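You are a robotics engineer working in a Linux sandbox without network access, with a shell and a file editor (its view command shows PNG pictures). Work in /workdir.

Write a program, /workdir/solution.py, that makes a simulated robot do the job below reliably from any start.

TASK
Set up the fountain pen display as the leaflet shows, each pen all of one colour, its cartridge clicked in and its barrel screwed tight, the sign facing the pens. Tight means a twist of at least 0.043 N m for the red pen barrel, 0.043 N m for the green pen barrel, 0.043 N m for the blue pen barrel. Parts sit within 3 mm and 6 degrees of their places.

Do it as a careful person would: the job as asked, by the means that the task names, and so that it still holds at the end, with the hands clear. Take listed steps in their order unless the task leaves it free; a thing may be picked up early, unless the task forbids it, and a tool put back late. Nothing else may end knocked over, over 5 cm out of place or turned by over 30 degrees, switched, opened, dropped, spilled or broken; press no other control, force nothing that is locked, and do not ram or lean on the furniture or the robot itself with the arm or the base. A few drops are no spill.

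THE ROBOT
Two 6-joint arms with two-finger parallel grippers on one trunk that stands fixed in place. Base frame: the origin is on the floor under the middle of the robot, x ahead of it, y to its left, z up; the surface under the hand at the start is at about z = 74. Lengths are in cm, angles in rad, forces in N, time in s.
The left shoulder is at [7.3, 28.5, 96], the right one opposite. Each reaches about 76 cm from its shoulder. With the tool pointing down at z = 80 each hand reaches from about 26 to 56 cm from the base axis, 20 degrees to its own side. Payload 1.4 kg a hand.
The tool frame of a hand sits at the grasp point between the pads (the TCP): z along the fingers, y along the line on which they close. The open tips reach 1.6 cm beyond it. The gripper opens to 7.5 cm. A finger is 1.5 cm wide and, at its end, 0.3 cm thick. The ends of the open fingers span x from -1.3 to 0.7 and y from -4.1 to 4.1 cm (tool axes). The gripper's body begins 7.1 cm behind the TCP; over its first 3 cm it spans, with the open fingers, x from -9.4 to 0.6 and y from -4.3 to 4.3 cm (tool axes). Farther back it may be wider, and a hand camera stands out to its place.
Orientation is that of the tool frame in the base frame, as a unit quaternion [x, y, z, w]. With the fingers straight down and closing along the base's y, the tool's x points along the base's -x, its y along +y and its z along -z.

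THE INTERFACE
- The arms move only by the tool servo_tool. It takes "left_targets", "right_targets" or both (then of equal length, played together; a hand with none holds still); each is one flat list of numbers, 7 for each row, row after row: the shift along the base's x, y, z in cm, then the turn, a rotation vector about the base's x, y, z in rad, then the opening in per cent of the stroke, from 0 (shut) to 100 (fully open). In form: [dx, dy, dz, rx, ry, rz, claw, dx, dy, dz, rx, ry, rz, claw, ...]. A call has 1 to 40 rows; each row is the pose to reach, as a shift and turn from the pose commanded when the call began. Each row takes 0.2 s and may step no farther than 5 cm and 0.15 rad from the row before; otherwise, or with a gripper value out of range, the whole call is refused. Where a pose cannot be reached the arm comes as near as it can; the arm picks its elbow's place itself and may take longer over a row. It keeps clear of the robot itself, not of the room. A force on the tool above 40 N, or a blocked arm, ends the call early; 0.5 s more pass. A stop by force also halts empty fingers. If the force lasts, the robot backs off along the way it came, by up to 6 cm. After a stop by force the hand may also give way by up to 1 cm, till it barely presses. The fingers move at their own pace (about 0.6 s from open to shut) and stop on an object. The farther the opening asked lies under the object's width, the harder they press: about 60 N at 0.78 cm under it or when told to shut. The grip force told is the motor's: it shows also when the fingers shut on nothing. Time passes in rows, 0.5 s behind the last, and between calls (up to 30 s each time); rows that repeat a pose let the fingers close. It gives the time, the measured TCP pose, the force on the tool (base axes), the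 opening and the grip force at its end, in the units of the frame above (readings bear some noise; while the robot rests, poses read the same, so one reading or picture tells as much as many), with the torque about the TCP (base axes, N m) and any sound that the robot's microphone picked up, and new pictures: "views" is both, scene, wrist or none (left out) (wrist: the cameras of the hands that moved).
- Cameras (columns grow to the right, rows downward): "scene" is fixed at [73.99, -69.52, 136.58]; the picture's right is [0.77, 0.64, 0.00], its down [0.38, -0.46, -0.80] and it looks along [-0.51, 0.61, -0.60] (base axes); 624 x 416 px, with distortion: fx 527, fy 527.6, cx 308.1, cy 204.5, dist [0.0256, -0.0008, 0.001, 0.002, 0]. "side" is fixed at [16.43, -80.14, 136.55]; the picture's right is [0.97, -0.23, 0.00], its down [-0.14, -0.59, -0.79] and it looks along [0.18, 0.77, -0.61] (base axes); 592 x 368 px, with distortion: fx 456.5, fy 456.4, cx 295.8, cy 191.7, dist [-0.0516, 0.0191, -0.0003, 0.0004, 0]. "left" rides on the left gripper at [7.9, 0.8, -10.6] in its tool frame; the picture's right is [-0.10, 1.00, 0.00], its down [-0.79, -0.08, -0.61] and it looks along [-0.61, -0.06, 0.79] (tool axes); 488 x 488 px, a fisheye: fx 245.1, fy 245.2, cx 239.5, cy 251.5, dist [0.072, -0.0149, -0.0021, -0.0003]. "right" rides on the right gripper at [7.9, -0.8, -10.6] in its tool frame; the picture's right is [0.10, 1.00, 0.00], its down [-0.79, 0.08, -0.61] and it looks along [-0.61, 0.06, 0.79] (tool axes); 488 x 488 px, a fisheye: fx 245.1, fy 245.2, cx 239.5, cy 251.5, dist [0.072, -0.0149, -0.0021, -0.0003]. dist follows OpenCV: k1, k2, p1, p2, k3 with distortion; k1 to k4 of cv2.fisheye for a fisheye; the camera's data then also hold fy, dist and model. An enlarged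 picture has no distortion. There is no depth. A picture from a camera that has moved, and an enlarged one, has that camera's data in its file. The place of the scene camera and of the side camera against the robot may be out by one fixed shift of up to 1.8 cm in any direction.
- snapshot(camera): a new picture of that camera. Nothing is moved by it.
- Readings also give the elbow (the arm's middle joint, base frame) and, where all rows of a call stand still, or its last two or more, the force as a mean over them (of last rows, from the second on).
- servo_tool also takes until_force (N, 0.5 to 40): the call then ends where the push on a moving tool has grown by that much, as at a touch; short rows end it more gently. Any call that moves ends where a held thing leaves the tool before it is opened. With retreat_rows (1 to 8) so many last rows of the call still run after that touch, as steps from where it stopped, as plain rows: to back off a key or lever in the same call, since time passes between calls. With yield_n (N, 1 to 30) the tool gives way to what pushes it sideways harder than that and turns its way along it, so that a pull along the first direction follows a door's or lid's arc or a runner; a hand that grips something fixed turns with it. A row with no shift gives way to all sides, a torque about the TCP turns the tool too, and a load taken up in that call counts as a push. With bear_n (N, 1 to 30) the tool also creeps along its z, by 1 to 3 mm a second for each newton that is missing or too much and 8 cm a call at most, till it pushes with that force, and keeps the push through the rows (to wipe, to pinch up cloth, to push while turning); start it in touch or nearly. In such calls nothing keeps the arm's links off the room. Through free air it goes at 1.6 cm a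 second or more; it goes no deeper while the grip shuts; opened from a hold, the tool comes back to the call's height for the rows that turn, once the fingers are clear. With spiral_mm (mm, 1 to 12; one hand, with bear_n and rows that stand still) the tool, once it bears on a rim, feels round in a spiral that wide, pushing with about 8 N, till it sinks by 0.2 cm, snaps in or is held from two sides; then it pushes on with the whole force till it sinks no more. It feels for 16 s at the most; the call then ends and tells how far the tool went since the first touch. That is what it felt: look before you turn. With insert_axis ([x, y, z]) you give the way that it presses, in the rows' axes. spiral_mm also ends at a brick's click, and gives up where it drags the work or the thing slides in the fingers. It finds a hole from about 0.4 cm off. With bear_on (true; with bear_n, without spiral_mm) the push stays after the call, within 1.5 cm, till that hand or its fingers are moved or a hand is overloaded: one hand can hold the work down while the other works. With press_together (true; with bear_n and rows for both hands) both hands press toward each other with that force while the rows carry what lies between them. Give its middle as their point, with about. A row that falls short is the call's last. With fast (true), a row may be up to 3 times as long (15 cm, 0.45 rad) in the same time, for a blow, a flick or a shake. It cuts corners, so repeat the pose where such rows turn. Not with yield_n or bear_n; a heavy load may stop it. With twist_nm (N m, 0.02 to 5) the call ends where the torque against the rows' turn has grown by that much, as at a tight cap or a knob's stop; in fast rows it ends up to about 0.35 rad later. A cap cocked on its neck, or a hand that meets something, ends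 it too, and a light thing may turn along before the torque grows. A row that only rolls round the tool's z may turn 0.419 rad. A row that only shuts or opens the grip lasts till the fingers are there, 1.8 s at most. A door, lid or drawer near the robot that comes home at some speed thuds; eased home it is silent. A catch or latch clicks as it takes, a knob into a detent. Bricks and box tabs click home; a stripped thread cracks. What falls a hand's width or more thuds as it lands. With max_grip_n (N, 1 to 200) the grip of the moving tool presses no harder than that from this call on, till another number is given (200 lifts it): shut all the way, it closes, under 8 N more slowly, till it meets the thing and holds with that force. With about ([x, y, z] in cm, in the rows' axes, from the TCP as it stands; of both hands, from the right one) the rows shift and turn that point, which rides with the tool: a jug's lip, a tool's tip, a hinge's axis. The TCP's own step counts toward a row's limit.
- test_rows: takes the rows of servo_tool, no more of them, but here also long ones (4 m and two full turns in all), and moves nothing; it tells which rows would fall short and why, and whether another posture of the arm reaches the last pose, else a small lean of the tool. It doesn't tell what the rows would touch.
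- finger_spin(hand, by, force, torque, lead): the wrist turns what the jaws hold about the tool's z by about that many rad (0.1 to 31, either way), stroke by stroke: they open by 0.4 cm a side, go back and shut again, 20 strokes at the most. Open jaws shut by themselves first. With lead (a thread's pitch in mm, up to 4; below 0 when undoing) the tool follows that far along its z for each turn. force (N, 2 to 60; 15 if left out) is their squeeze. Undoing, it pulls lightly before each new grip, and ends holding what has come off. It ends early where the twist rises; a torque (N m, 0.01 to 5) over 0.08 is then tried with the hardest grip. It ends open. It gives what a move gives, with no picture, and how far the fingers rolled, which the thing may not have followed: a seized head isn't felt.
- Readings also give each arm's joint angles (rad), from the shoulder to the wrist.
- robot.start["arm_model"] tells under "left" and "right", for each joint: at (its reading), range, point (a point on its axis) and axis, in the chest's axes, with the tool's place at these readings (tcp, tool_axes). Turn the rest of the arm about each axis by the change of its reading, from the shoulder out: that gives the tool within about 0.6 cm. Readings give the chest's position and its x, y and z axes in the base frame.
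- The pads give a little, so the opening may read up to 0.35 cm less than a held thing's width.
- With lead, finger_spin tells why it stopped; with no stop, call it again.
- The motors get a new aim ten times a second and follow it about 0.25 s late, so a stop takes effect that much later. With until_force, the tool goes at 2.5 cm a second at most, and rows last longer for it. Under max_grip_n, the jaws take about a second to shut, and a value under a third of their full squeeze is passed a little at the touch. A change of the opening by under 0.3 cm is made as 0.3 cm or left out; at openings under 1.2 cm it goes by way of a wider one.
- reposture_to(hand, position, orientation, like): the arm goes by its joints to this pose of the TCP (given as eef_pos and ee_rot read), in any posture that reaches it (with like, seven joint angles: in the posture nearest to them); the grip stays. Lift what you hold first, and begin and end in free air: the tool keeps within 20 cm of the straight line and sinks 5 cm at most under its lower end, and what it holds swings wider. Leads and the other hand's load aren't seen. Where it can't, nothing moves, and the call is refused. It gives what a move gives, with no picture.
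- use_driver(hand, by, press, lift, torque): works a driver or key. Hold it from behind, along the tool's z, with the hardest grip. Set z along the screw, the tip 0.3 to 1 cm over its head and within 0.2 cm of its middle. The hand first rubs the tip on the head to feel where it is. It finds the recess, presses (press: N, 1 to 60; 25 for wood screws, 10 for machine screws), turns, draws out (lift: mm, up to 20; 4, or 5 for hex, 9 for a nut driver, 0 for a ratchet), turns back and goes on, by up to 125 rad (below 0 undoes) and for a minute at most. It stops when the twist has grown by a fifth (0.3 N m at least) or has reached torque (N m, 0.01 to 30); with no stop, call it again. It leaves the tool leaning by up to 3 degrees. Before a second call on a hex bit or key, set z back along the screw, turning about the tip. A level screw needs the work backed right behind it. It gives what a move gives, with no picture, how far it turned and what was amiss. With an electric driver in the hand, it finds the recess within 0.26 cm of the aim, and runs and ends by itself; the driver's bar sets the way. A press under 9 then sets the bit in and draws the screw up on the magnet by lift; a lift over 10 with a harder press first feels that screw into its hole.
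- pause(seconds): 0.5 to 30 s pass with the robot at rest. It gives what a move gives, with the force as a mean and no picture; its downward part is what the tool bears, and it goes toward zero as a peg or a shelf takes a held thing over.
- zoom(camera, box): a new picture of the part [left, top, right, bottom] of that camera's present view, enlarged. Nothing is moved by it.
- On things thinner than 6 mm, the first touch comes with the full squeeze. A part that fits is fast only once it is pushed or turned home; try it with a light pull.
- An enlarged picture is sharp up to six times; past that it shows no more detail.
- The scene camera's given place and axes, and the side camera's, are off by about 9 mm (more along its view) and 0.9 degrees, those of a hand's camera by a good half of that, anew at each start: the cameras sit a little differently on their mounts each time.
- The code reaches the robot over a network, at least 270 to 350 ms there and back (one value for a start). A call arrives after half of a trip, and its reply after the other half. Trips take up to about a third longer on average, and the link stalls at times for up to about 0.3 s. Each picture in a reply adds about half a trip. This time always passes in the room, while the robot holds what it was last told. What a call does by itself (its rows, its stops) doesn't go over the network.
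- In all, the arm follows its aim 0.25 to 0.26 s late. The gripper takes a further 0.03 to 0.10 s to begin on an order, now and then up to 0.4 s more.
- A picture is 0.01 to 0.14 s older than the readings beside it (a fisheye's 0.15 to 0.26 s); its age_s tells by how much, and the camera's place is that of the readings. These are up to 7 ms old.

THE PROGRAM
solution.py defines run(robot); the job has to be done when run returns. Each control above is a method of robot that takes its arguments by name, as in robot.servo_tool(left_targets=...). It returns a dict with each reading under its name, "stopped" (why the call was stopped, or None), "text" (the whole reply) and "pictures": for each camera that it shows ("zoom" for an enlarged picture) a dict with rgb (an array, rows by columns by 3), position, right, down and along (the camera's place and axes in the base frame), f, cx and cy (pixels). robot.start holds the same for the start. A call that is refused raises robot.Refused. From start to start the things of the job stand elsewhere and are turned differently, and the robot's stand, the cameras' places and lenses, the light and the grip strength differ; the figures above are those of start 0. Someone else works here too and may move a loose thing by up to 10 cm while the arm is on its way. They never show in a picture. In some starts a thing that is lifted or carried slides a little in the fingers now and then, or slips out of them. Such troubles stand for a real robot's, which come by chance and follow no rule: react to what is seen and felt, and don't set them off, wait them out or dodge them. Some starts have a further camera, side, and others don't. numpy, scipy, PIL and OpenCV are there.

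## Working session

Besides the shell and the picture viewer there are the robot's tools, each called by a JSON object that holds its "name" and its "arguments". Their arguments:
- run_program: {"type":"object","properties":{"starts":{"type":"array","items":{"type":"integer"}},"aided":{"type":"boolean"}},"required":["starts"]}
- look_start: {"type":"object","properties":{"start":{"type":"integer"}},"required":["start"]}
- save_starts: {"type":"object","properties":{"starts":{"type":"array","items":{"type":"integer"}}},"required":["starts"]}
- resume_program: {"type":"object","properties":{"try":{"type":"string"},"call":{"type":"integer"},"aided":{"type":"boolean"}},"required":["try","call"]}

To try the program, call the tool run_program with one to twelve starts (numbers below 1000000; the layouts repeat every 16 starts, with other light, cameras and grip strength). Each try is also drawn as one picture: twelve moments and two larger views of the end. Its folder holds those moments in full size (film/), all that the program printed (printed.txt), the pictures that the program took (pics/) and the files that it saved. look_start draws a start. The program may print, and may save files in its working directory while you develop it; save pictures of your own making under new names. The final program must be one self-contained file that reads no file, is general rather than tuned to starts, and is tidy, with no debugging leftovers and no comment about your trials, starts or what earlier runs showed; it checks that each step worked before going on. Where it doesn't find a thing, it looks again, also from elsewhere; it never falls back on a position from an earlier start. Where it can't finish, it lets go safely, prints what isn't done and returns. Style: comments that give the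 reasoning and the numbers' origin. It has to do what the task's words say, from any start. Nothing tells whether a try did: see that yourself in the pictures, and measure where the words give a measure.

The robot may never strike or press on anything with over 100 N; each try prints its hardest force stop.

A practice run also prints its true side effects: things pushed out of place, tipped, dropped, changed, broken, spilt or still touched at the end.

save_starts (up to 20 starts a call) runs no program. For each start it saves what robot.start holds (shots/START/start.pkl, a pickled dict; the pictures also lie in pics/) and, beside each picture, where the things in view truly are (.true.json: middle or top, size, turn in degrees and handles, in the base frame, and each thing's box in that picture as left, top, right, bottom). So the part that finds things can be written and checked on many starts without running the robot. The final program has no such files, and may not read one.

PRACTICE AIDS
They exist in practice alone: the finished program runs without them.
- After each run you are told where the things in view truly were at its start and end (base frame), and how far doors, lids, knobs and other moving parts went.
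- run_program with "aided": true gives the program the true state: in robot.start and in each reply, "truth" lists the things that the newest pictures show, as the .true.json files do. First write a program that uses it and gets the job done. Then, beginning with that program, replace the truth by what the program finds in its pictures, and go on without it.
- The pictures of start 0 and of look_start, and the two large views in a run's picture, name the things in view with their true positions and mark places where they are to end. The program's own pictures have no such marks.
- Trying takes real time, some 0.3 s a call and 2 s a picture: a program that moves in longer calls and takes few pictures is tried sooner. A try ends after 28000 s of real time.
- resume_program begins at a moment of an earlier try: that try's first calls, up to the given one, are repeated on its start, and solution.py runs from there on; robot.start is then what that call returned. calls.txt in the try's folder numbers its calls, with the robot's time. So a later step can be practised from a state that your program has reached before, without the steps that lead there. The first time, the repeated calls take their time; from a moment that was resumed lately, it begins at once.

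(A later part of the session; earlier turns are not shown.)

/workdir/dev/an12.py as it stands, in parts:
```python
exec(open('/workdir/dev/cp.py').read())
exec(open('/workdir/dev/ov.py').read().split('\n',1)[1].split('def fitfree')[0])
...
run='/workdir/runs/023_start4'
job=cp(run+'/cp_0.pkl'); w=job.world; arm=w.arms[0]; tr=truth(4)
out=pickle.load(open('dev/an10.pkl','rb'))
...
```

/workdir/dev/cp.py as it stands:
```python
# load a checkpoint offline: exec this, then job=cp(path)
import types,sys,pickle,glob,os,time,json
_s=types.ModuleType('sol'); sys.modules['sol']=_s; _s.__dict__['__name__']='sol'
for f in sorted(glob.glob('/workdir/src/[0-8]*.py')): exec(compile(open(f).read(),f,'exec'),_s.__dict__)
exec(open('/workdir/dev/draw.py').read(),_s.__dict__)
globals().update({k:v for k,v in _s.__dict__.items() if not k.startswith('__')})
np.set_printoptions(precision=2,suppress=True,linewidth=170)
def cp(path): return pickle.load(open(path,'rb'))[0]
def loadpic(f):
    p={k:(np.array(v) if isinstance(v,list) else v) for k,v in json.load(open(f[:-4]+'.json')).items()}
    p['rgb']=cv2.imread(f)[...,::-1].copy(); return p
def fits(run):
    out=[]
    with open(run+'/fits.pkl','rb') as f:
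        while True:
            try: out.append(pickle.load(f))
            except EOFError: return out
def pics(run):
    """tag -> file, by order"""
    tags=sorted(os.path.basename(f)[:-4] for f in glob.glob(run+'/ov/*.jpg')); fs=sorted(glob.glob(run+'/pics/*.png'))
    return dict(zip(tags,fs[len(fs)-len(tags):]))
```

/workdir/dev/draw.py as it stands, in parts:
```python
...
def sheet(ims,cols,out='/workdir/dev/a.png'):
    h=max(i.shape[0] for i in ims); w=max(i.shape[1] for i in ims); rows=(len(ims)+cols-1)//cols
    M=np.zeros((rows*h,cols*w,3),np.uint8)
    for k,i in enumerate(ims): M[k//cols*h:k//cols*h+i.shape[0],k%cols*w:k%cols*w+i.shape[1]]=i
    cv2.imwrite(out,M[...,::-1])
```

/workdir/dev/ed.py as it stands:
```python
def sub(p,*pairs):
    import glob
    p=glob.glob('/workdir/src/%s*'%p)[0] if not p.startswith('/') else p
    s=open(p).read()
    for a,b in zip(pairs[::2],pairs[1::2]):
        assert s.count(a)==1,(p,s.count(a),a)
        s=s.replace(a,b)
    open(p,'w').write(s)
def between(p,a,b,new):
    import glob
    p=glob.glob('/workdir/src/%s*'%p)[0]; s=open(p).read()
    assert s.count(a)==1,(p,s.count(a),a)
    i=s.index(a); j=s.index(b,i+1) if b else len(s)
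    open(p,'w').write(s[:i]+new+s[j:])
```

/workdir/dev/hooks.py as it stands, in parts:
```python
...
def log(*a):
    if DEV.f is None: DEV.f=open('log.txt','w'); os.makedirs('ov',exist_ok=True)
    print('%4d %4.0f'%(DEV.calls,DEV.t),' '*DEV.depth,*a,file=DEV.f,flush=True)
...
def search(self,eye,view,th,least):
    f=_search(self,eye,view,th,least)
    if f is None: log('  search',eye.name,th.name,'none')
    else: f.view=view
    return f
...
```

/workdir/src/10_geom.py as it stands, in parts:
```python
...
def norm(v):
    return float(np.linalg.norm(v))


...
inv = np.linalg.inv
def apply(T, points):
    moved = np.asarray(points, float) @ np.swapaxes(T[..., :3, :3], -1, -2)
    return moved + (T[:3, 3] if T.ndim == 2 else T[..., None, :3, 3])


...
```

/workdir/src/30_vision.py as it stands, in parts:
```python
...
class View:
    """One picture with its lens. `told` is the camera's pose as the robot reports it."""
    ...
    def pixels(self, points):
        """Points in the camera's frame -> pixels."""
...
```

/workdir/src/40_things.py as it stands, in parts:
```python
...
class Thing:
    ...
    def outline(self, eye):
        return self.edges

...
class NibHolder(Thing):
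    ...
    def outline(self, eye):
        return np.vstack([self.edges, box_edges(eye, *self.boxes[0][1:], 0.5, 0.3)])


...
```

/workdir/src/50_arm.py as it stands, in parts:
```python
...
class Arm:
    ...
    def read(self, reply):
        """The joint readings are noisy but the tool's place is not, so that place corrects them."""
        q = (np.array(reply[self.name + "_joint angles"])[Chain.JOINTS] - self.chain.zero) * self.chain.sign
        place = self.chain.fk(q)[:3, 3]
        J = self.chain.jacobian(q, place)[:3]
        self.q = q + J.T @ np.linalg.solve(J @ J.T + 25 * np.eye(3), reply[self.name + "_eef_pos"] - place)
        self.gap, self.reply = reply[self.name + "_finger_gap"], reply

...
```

View /workdir/dev/a.png

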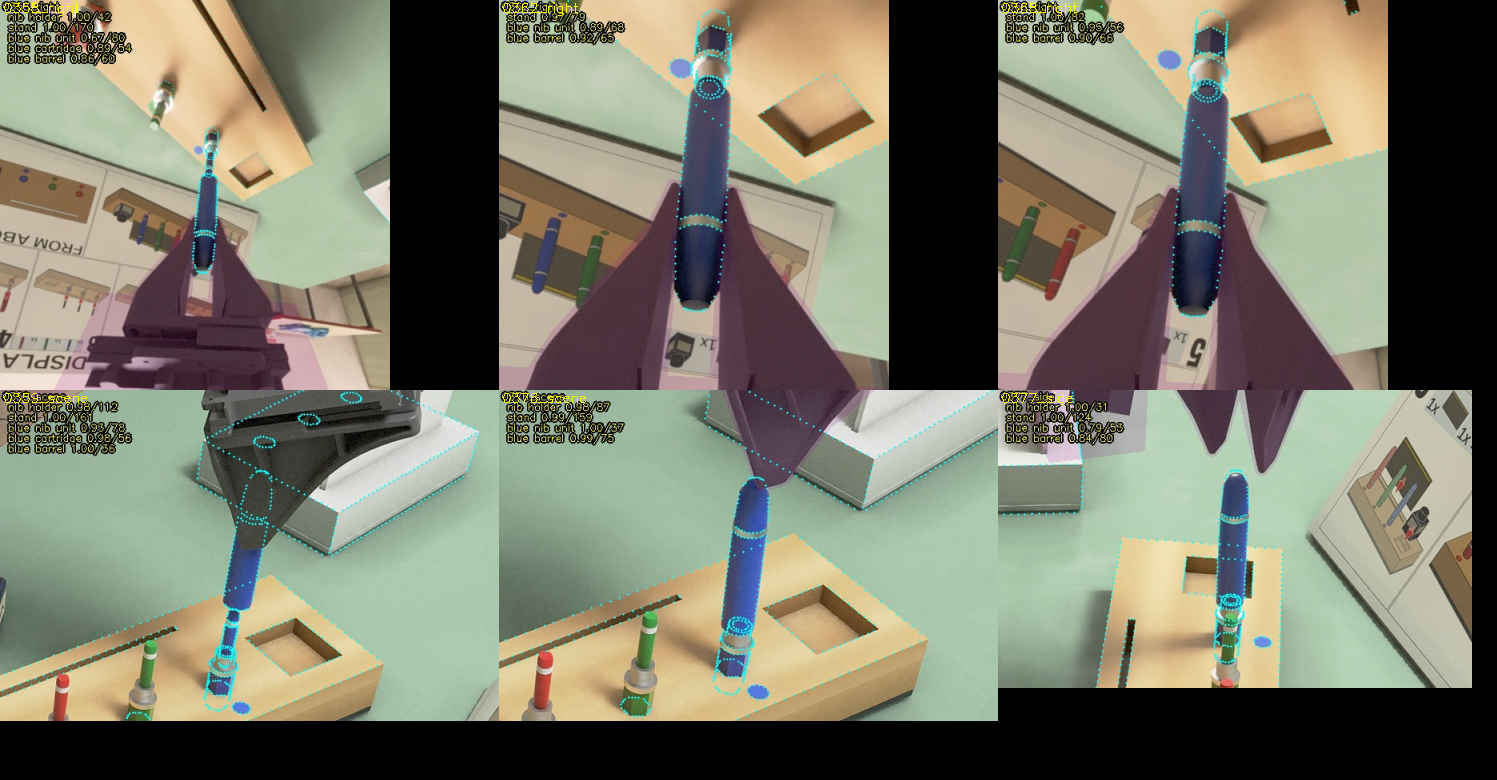

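```bash
cd /workdir && cat > dev/pecks.py <<'EOF'
import re,sys,glob
for d in sorted(glob.glob('/workdir/runs/%s*'%sys.argv[1])):
    L=open(d+'/log.txt').read().split('\n'); out=[]; cur=None
    for l in L:
        m=re.search(r'> (peck_in|slide_in) (\w+) (\w+) ?(\w*)',l)
        if m: cur=[l.split()[0]+m[3][0]+m[4][:1],0,0]; out.append(cur)
        elif re.search(r'> press_in|TROUBLE',l):
            if cur and 'TROUBLE' in l: cur[0]+='!'
            cur=None
        elif cur and re.search(r' 4 rows at',l) and not cur[-1:]==['w']: cur[1]+=1
        elif cur and 'wriggle' in l: cur[2]+=1
    print(d[-8:],' '.join('%s:%d%s'%(a,b,'w'*c) for a,b,c in out))
EOF
python dev/pecks.py 026; dev/L 026_start10 'CHECKPOINT 7' | awk '$1>=868 && $1<=897' | grep -v 'sees stand\|holder\|> sight' | cut -c1-110
```

```text
6_start0 92bn:1 150gn:1 223rn:1 252bc:1 290gc:1 325rc:1 356bb:1 398bb:5 534gb:1 686rb:1 818s:0 877b:0
_start10 89rn:2 159gn:1 229bn:1 273rc:1 312gc:6 359bc:1 405rb:1 699rb:2 870gb!:10 928gb!:10 1018gb!:0 1069gb!:10
6_start4 109gn:1 161bn:2 243rn:1 283gc:3 329bc:1 368rc!:10 418rc:1 454gb:8 816gb!:10
6_start5 87gn:2 144bn:1 202rn:1 250gc:2 288bc:7 336rc:1 380gb:4 435gb!:0 500gb!:0 583gb!:0 611gb:1
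6_start8 77gn:1 139bn:1 208rn:1 241gc:1 272bc:1 308rc:1 338gb:1 392bb:8 1040rb:3 1248s:0 1288b:0
6_start9 76bn:1 126gn:1 199rn:1 228bc:9 289gc:1 333rc:3 381bb!:10 439bb:6 558gb:2 810rb:3 912s:0 956b:0
 868 1877 left sees green nib unit 0.74/79 su 0.4 d [0 -0 -0] r [-0 -0 -0]
 868 1877 left sees green cartridge 0.92/65 su 0.8 d [0.1 0 -0] r [0 0.1 0]
 868 1877 left sees green barrel 0.88/60 su 1.1 d [-0 -0.1 0.1] r [-0.2 0.1 -0]
 869 1877 scene roll 7.8
 869 1877 scene MISSES green nib unit 1.00/31
 869 1877 scene sees green barrel 0.97/39 su 0.6 d [-0 -0.1 -0] r [0.2 -0.1 0]
 870 1877 side roll -5.5
 870 1877 side sees green nib unit 0.82/81 su 1.0 d [-0.1 0 0] r [-0 -0 -0.1]
 870 1877 side sees green cartridge 0.98/65 su 0.8 d [-0 -0 0] r [-0 0 -0]
 870 1877 side sees green barrel 0.97/39 su 0.9 d [-0.1 0.1 0] r [-0.1 0 -0]
 870 1877 > peck_in left green barrel 
 870 1877 > close_in left [0 0 1.5] 0.12
 871 1882 left 6 rows at [51.2 10.9 90.1] miss mm [-0.5 0.2 -1] q [-2 2 -1 3 -6 -1]
 872 1882 left sees green nib unit 0.84/79 su 0.3 d [0 -0 -0] r [-0 0 -0]
 872 1882 left sees green cartridge 0.94/50 su 0.9 d [0.1 -0 -0] r [0 0.1 0]
 872 1882 left sees green barrel 0.86/60 su 1.0 d [-0 -0 0] r [-0 0 -0]
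 873 1882 scene roll 4.7
 873 1882 scene MISSES green nib unit 0.97/31
 873 1882 scene sees green barrel 0.97/34 su 0.5 d [-0 0 0] r [0 -0 -0]
 874 1882 side roll -4.6
 874 1882 side sees green nib unit 0.84/81 su 0.8 d [-0 0 0] r [-0 -0 -0.1]
 874 1882 side sees green cartridge 0.98/51 su 0.7 d [0 -0 0] r [-0 0 -0]
 874 1882 side sees green barrel 0.90/39 su 0.8 d [-0 0 0] r [-0 0 -0]
 875 1886 left 7 rows at [51.2 11 90] miss mm [-0.8 1.5 -2.6] q [1 0 9 -6 -3 1]
 876 1886 left sees green nib unit 0.89/79 su 0.5 d [0 -0 -0] r [-0 0 -0]
 876 1886 left sees green cartridge 0.93/45 su 1.2 d [0.1 -0 -0] r [0 0.1 0]
 876 1886 left sees green barrel 0.86/60 su 1.0 d [-0 -0 0] r [-0 -0 0]
 877 1886 scene roll 4.8
 877 1886 scene MISSES green nib unit 0.97/31
 877 1886 scene sees green barrel 0.98/33 su 0.3 d [-0 0 0] r [-0 0 -0]
 878 1886 side roll -4.6
 878 1886 side sees green nib unit 0.87/81 su 0.9 d [-0 0 0] r [-0 -0 -0.2]
 878 1886 side sees green cartridge 0.98/48 su 0.7 d [-0 -0 0] r [-0 -0 -0]
 878 1886 side sees green barrel 0.91/39 su 0.7 d [-0 0 0] r [-0 0 -0]
 879 1890 left 7 rows at [51.4 10.8 90.4] miss mm [0.9 -0.3 2] q [1 1 -9 7 2 -1]
 880 1890 left sees green nib unit 0.84/79 su 0.6 d [-0 -0 0] r [-0 -0 -0]
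 880 1890 left sees green cartridge 0.95/56 su 0.7 d [-0 -0 0] r [0 0 0]
 880 1890 left sees green barrel 0.85/60 su 0.7 d [-0 0 -0] r [-0 -0 -0]
 881 1890 scene roll 4.7
 881 1890 scene MISSES green nib unit 0.97/32
 881 1890 scene sees green barrel 0.83/38 su 1.2 d [-0.1 -0.1 -0] r [0 -0 0]
 882 1890 side roll -4.2
 882 1890 side sees green nib unit 0.87/81 su 0.8 d [0 0 0] r [-0 0 -0.2]
 882 1890 side sees green cartridge 0.98/56 su 0.7 d [0 -0 -0] r [-0 0 -0]
 882 1890 side sees green barrel 0.97/39 su 0.4 d [-0 0 0] r [-0 0 0]
 882 1890 > close_in left [0 0 1.3] 0.08
 883 1894 left 8 rows at [51.3 10.8 87.3] miss mm [0 -0.7 0.9] q [-2 -2 1 -2 -1 -2]
 884 1894 left roll -3.6
 884 1894 left sees green nib unit 0.98/69 su 1.4 d [0.2 -0 -0.2] r [-0 0 -0]
 884 1894 left sees green barrel 0.93/64 su 0.6 d [-0 0 0] r [-0 -0 -0]
 885 1897 left 7 rows at [51.4 11 87.2] miss mm [1.2 1.2 -0.3] q [5 3 -3 1 5 4]
 886 1897 left roll -0.7
 886 1897 left sees green nib unit 0.99/63 su 0.7 d [0.1 0 -0.1] r [-0 0 -0]
 886 1897 left sees green barrel 0.85/63 su 0.5 d [-0 0 0] r [-0 -0 -0]
 887 1900 left 7 rows at [51.3 10.9 87.2] miss mm [0 0.4 -0.6] q [0 0 3 -4 -1 3]
 888 1900 left roll -0.2
 888 1900 left sees green nib unit 0.99/58 su 1.1 d [0.1 -0.1 -0.1] r [-0 0 -0]
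 888 1900 left sees green barrel 0.90/63 su 0.7 d [-0 0 0] r [0 0 0]
 889 1903 left 7 rows at [51.3 10.8 87.3] miss mm [-0 -0.5 0.6] q [0 1 -4 5 3 -1]
 890 1903 left roll -0.0
 890 1903 left sees green nib unit 0.99/60 su 0.6 d [-0 0 0] r [-0 -0 -0]
 890 1903 left sees green barrel 0.84/63 su 0.5 d [0 0 0] r [-0 0 -0]
 891 1906 left 6 rows at [51.4 10.7 86.8] miss mm [1.2 -1.7 2.5] q [-4 -2 -5 0 -5 -1]
 892 1908 left 4 rows at [51.5 10.7 86.7] miss mm [0.4 -0.6 -0.9] q [-1 2 3 -8 0 -1]
 893 1908 left roll -0.1
 893 1908 left sees green nib unit 0.99/58 su 0.6 d [-0 0 -0] r [-0 -0 -0]
 893 1908 left sees green barrel 0.91/58 su 0.7 d [-0.1 -0.1 -0.2] r [-0.2 0.1 -0]
 894 1910 left 7 rows at [51.5 10.7 86.9] miss mm [2.3 -1.8 1.6] q [-4 5 -12 3 -6 -1]
 895 1912 left 4 rows at [51.5 10.7 86.8] miss mm [-0.6 0 -1.2] q [0 2 1 1 2 0]
 896 1912 left roll 0.4
 896 1912 left sees green nib unit 0.96/57 su 0.4 d [-0.7 0.5 -0.4] r [-1.2 0.5 -0]
 896 1912 left sees green barrel 0.90/63 su 0.5 d [-0 -0.1 -0.1] r [-0.1 0 -0]
 897 1915 left 7 rows at [51.4 11 86.9] miss mm [0 0 1.2] q [0 -4 2 -2 -1 0]
```

```bash
cd /workdir && dev/L 026_start10 'CHECKPOINT 7' | awk '$1>=897 && $1<=926' | grep 'rows\|barrel [01]\|TROUB' | cut -c1-100 | head -50; cat > dev/crop.py <<'EOF'
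# dev/crop.py RUN thing z halfcm n1 n2 ...: raw crops round a point of a thing, with the fitted outline sparse
exec(open('/workdir/dev/cp.py').read())
run=sorted(glob.glob('/workdir/runs/%s*'%sys.argv[1]))[-1]; name=sys.argv[2]; z=float(sys.argv[3]); half=float(sys.argv[4])
P=pics(run); F=fits(run); job=cp(run+'/cp_0.pkl'); th=[t for t in job.world.things if t.name==name][0]; ims=[]
for n in sys.argv[5:]:
    tag=[t for t in P if t.startswith('%04d'%int(n))][0]; v=View(loadpic(P[tag])); f=[f for f in F if f[0]==tag and f[1]==name]
    if not f: print('no fit',tag); continue
    T=f[-1][2]; c=apply(T,(0,0,z)); u=v.pixels(c); r=half*v.f[0]/norm(c); S=330; k=S/(2*r)
    M=np.array([[k,0,S/2-k*u[0]],[0,k,S/2-k*u[1]]]); im=cv2.warpAffine((255*(v.rgb/255)**0.6).astype(np.uint8),M,(S,S),flags=cv2.INTER_CUBIC)
    for p in v.pixels(apply(T,th.outline(inv(T)[:3,3])[:,:3])): cv2.circle(im,tuple(int(round(x)) for x in np.clip(M@np.r_[p,1],-99,999)),1,(255,255,0),-1)
    cv2.putText(im,tag,(3,12),0,0.45,(255,0,0),1); ims.append(im)
sheet(ims,4)
EOF
python dev/crop.py 026_start10 'green barrel' 0 2.2 882 884 893 896 908 920 927 928
```

```text
 897 1915 left 7 rows at [51.4 11 86.9] miss mm [0 0 1.2] q [0 -4 2 -2 -1 0]
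 898 1917 left 4 rows at [51.5 10.9 86.8] miss mm [0.6 -0.9 -1] q [-1 0 7 -15 1 1]
 899 1917 left sees green barrel 0.87/64 su 1.3 d [-0.1 -0.2 -0.6] r [-0.7 0.4 -0]
 900 1920 left 7 rows at [51.6 10.8 86.9] miss mm [1.1 -1 1.9] q [-4 -4 2 -7 -9 -2]
 901 1922 left 4 rows at [51.6 10.8 86.8] miss mm [-0.3 -0.6 -1.3] q [-1 2 2 -4 0 1]
 902 1922 left sees green barrel 0.90/63 su 0.6 d [-0 -0 0.2] r [0 -0 0]
 903 1924 left 7 rows at [51.6 10.8 86.9] miss mm [1.2 -1.6 1.9] q [-3 -1 -3 -3 -4 -2]
 904 1926 left 4 rows at [51.6 10.7 86.8] miss mm [-0.2 -0.8 -1.1] q [-2 1 3 -6 0 -1]
 905 1926 left sees green barrel 0.89/59 su 0.7 d [-0 -0.1 -0.1] r [-0.3 0.2 -0]
 906 1929 left 7 rows at [51.5 10.9 86.9] miss mm [0.5 -0.8 1.6] q [-2 0 -7 7 -4 -3]
 907 1931 left 4 rows at [51.6 10.9 86.8] miss mm [0.4 0.2 -0.7] q [2 0 4 -8 4 0]
 908 1931 left sees green barrel 0.90/64 su 0.4 d [-0 -0 0] r [-0.1 0 -0]
 909 1934 left 7 rows at [51.6 10.8 86.9] miss mm [1.6 -2.2 1.9] q [-5 -1 -3 -6 -7 -5]
 910 1935 left 4 rows at [51.6 10.8 86.8] miss mm [0.3 -0 -0.9] q [0 1 4 -7 0 1]
 911 1935 left sees green barrel 0.90/62 su 0.7 d [-0.1 -0.1 -0.2] r [-0.4 0.2 -0]
 912 1938 left 7 rows at [51.6 10.9 86.9] miss mm [1.7 -1 1.7] q [-2 -1 -1 -7 -6 -4]
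 913 1940 left 4 rows at [51.6 10.9 86.8] miss mm [0 0.3 -1.3] q [1 1 4 -7 0 0]
 914 1940 left sees green barrel 0.92/62 su 0.4 d [-0 -0.1 -0] r [-0.1 0 -0]
 915 1943 left 7 rows at [51.6 10.8 86.9] miss mm [1.8 -2 1.7] q [-4 -3 4 -16 -6 -5]
 916 1944 left 4 rows at [51.6 10.7 86.8] miss mm [-0.5 -1 -1.2] q [-2 2 2 -3 0 0]
 917 1944 left sees green barrel 0.92/62 su 0.6 d [-0 -0.1 -0.2] r [-0.3 0.2 -0]
 918 1947 left 7 rows at [51.5 10.9 86.9] miss mm [0.4 -1 1.6] q [-3 -3 1 -3 -3 0]
 919 1949 left 4 rows at [51.6 10.9 86.8] miss mm [0.6 0.1 -1.1] q [1 1 6 -11 0 0]
 920 1949 left sees green barrel 0.92/63 su 0.4 d [-0 -0.1 0] r [-0.1 0.1 -0]
 920 1949 TROUBLE the green barrel does not go into its place
 920 1949 > recover green barrel 1
 922 1954 left 10 rows at [51.4 10.9 91.1] miss mm [-1.9 0.6 -7.1] q [0 9 9 -5 1 1]
 924 1956 left 6 rows at [51.3 10.4 92.4] miss mm [-1.3 -1.3 2.3] q [-4 -15 20 -19 0 2]
 925 1956 left sees green barrel 0.89/64 su 0.1 d [-0 -0 0.1] r [0 -0 0]
 926 1956 left sees green barrel 0.95/58 su 1.0 d [-0 -0 0.1] r [-0.1 0 -0]
```

View /workdir/dev/a.png

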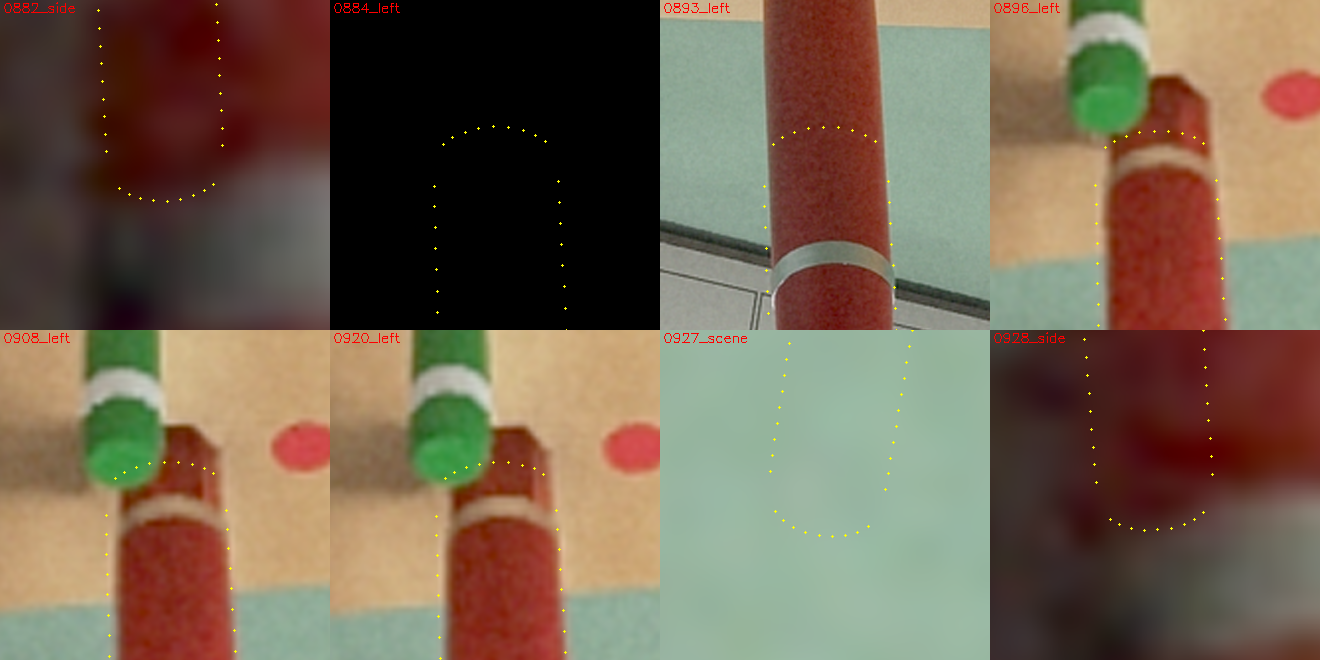

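```bash
cd /workdir && ls runs/026_start10/pics/*.png | wc -l; ls runs/026_start10/ov | wc -l; ls runs/026_start10/pics/*.png | sed -n '1,6p;395,402p'; head -5 runs/026_start10/calls.txt; sed -n '882,886p' runs/026_start10/calls.txt | cut -c1-200; du -sh runs; df -h . | tail -1
```

```text
532
528
runs/026_start10/pics/000_left.png
runs/026_start10/pics/000_right.png
runs/026_start10/pics/000_scene.png
runs/026_start10/pics/000_side.png
runs/026_start10/pics/004_scene.png
runs/026_start10/pics/005_zoom.png
runs/026_start10/pics/639_left.png
runs/026_start10/pics/644_left.png
runs/026_start10/pics/649_left.png
runs/026_start10/pics/654_left.png
runs/026_start10/pics/660_left.png
runs/026_start10/pics/665_left.png
runs/026_start10/pics/670_left.png
runs/026_start10/pics/675_left.png
1 4.0 s servo_tool
2 7.2 s servo_tool
3 7.5 s snapshot
4 8.1 s zoom
5 8.8 s zoom
882 1891.6 s zoom
883 1894.4 s servo_tool
884 1894.7 s zoom
885 1897.3 s servo_tool
886 1897.6 s zoom
3.0G	runs
/dev/vda        252G  4.5G   77G   6% /
```

```bash
cd /workdir && python - <<'EOF'
exec(open('/workdir/dev/ed.py').read())
between('/workdir/dev/cp.py','def pics(run)',None,'''def pics(run):
    """tag -> file, by order"""
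    tags=sorted(os.path.basename(f)[:-4] for f in glob.glob(run+'/ov/*.jpg'))
    fs=sorted(glob.glob(run+'/pics/*.png'),key=lambda f:int(os.path.basename(f).split('_')[0]))
    return dict(zip(tags,fs[len(fs)-len(tags):]))
''')
EOF
python dev/crop.py 026_start10 'green barrel' 0 2.2 882 884 893 896 908 920 927 928
```

```text
Traceback (most recent call last):
  File "<stdin>", line 2, in <module>
  File "<string>", line 11, in between
IndexError: list index out of range
```

View /workdir/dev/a.png

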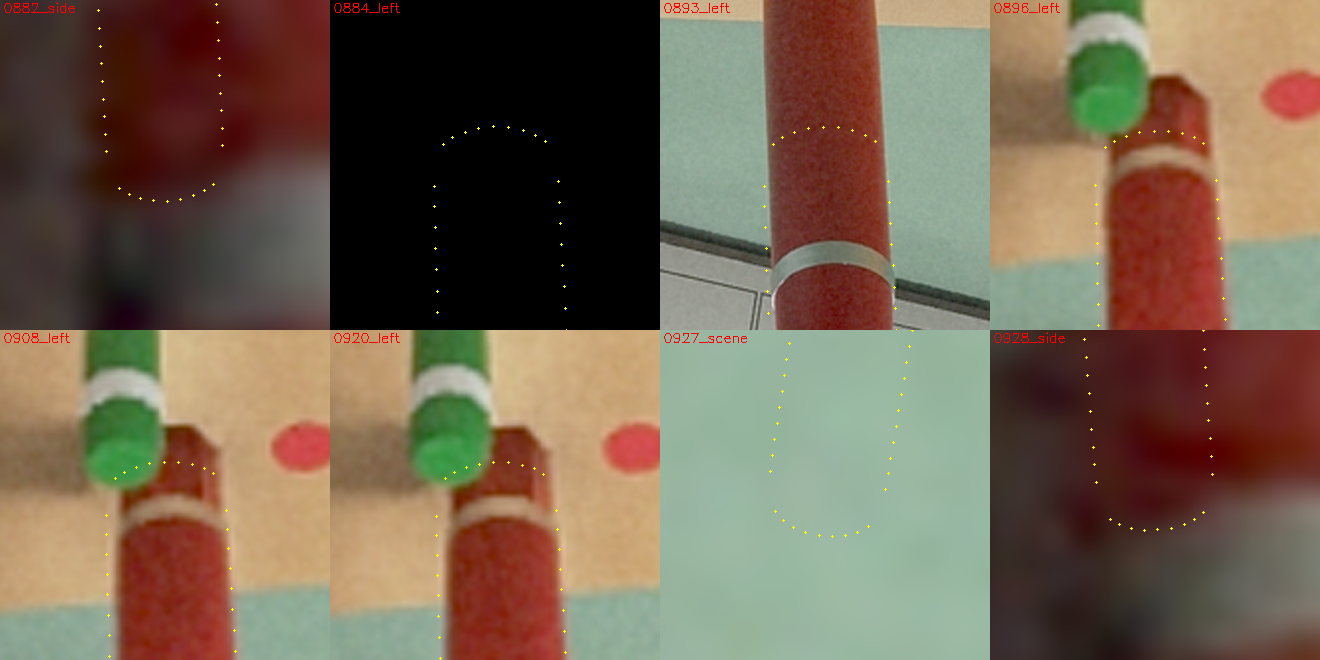

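```bash
cd /workdir && sed -i "s|fs=sorted(glob.glob(run+'/pics/\*.png'))|fs=sorted(glob.glob(run+'/pics/*.png'),key=lambda f:int(os.path.basename(f).split('_')[0]))|" dev/cp.py && sed -i "s|    p=glob.glob('/workdir/src/%s\*'%p)\[0\]; s=open(p).read()|    p=glob.glob('/workdir/src/%s*'%p)[0] if not p.startswith('/') else p; s=open(p).read()|" dev/ed.py && tail -2 dev/cp.py && rm dev/a.png && python dev/crop.py 026_start10 'green barrel' 0 2.2 882 884 893 896 908 920 927 928
```

```text
    tags=sorted(os.path.basename(f)[:-4] for f in glob.glob(run+'/ov/*.jpg')); fs=sorted(glob.glob(run+'/pics/*.png'),key=lambda f:int(os.path.basename(f).split('_')[0]))
    return dict(zip(tags,fs[len(fs)-len(tags):]))
```

View /workdir/dev/a.png

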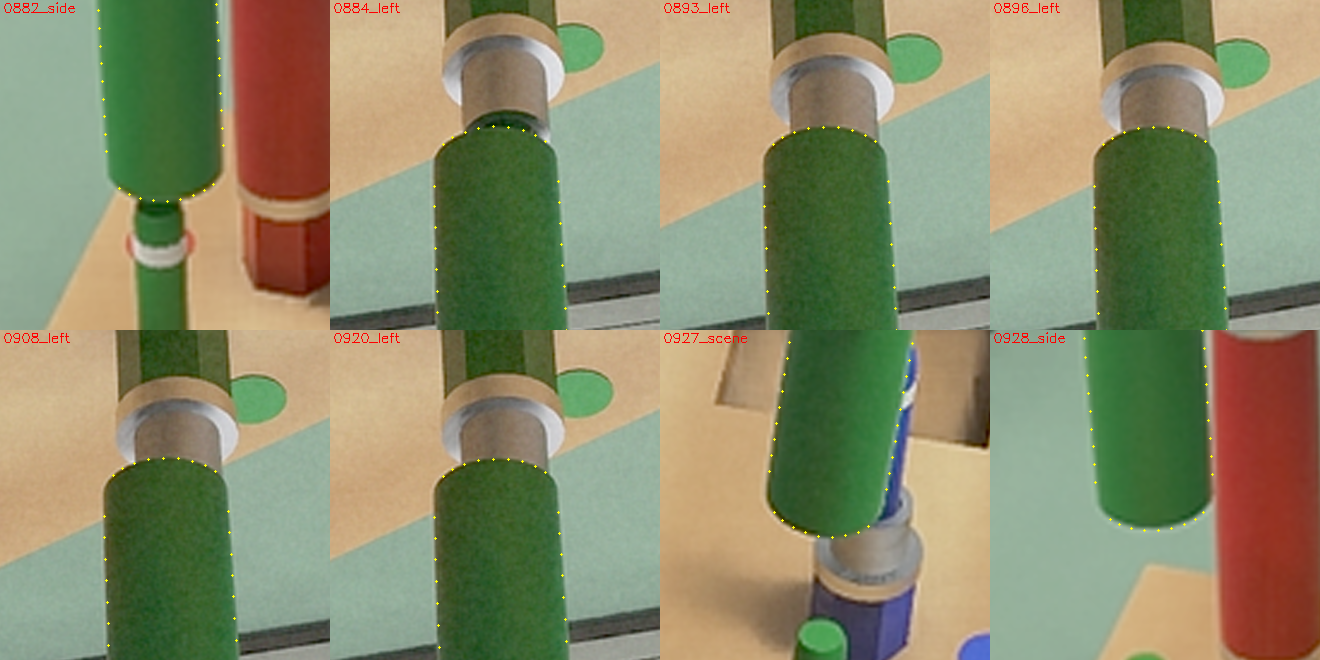

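```bash
cd /workdir && for a in "4 368 410" "9 228 268" "5 288 318" "9 381 431"; do set -- $a; echo "== $a"; dev/L 026_start$1 | awk -v a=$2 -v b=$3 '$1>=a && $1<=b' | grep ' rows at\|press_in' | sed 's/.*\(left\|right\) \([0-9]*\) rows at \[.* \(.*\)\] miss mm \(\[[^]]*\]\).*/\2:\3\4/' | tr '\n' ' '; echo; done; rm dev/a.png; python dev/crop.py 026_start4 'red cartridge' 0 1.6 $(dev/L 026_start4 | awk '$1>=376 && $1<=410' | grep 'sees red cartridge' | awk '{print $1}' | tail -8)
```

```text
== 4 368 410
6:85.7[3.2 1.1 4.7] 7:85.1[1.3 -0.3 0.9] 7:85[-0.2 0 0.2] 6:84.5[1.8 1.7 2.5] 4:84.4[0.5 0.5 -0.9] 7:84.7[1.4 0.3 1.5] 4:84.5[1.3 0.9 -1.7] 7:84.6[1.2 0.3 1.2] 4:84.5[2 0.9 -1] 7:84.6[0.4 1.4 1.4] 4:84.5[1 0.8 -0.7] 7:84.6[0.4 1.2 1.4] 4:84.5[1.5 0.9 -1.3] 7:84.7[0.5 1.2 2.8] 4:84.5[1.5 1.4 -2.1] 7:84.6[2.6 2.2 1.5] 4:84.5[0 0.9 -1.1] 7:84.7[0.5 0.9 1.9] 4:84.5[1.6 1.2 -1.5] 7:84.6[0.7 0.4 1] 4:84.5[1.6 1.2 -0.6] 7:84.6[1.9 1.4 1] 4:84.5[0.3 0.6 -0.4] 
== 9 228 268
6:85.3[2.2 1.8 2.9] 7:85.1[0.2 0.7 1.1] 6:84.5[1.9 -0.6 3] 4:84.5[0 -0.3 -0.4] 7:84.6[2.3 -0.7 1.1] 4:84.5[0.4 -0.5 -0.8] 7:84.6[2.9 0.8 1.6] 4:84.5[0.9 0.1 -0.8] 7:84.6[1 -0.5 1.6] 4:84.5[0.2 -0.7 -1] 7:84.6[1 0.2 1.7] 4:84.5[1.3 0.1 -0.7] 7:84.6[3 0.5 1.3] 4:84.5[0.3 -0.5 -0.9] 7:84.6[2 -1.1 1.6] 4:84.6[0.4 -1 -0.8] 7:84.6[2.5 -0.1 1.4] 4:84.5[0.2 -0.6 -0.9] 7:84.5[-0.1 0.1 0.4] 4:83.9[-2.3 -1.2 -6.7]  262 488 > press_in right blue cartridge 2:83.7[0.9 1.3 -1.4] 2:83.6[0.6 0.5 -0.8] 2:83.6[-0.5 0.4 -0.9] 2:83.5[-0.2 0.6 -0.8] 2:83.4[-0.5 0.4 -0.5] 2:83.3[-0.5 0.5 -1.3] 
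== 5 288 318
6:85.4[0.6 -0.2 3.8] 6:84.5[1.8 3 3] 4:84.5[-0.3 0.5 -0.9] 7:84.6[-0.6 2 1] 4:84.5[0.6 2.2 -0.7] 7:84.6[2.3 2.5 1.2] 4:84.5[-0.9 1.1 -0.7] 7:84.6[-0.3 2.1 1] 4:84.5[-0.2 2 -0.2] 7:84.6[1.9 2 1.2] 4:84.5[-0.9 0.4 -0.6] 7:84.6[1.3 0.2 1.5] 4:84.5[0.4 1.3 -0.9] 7:84.4[0.4 -0 -0.5] 4:83.8[-1.2 -1 -6.2]  312 566 > press_in right blue cartridge 2:83.7[-0 0.1 -1] 2:83.6[-0.2 0.5 -0.5] 2:83.6[-0.4 0.3 -0.5] 2:83.5[-0.3 0.3 -0.6] 2:83.4[-0 1.1 -1.1] 7:83.7[1.8 0.5 2.7] 
== 9 381 431
6:90.7[2.3 1.7 4.6] 7:90.3[0.4 1.3 1.1] 7:90.4[0.2 0.3 1.9] 8:87.3[-0.1 -0.7 0.9] 7:87.1[-0.2 -0.1 -1.2] 7:87[-1 -0.9 -2.1] 7:87.6[1.5 0.4 3.2] 6:86.8[-0 -0.8 2.9] 4:86.7[-0.4 0.2 -0.7] 7:86.9[0.6 0.3 1.7] 4:86.8[-0.4 0.2 -0.8] 7:86.9[-0.8 -0 1.8] 4:86.8[-0.7 0.1 -0.7] 7:86.9[-1.2 0.3 1.7] 4:86.8[0 0.2 -0.6] 7:86.9[-0.6 -0.4 1.4] 4:86.8[-0.4 0.3 -0.5] 7:86.9[-0.7 0.8 1.7] 4:86.8[-0.3 -0.3 -0.7] 7:86.9[-0.2 -0.8 1.9] 4:86.8[-0.2 0.4 -0.3] 7:86.9[-0.5 0.7 1.3] 4:86.8[-0.7 0.5 -0.7] 7:86.9[-0.4 0.3 1.7] 4:86.9[-0.3 0.9 -0.4] 7:86.9[0.5 -0.3 1.6] 4:86.8[-0.5 0.3 -0.5] 
```

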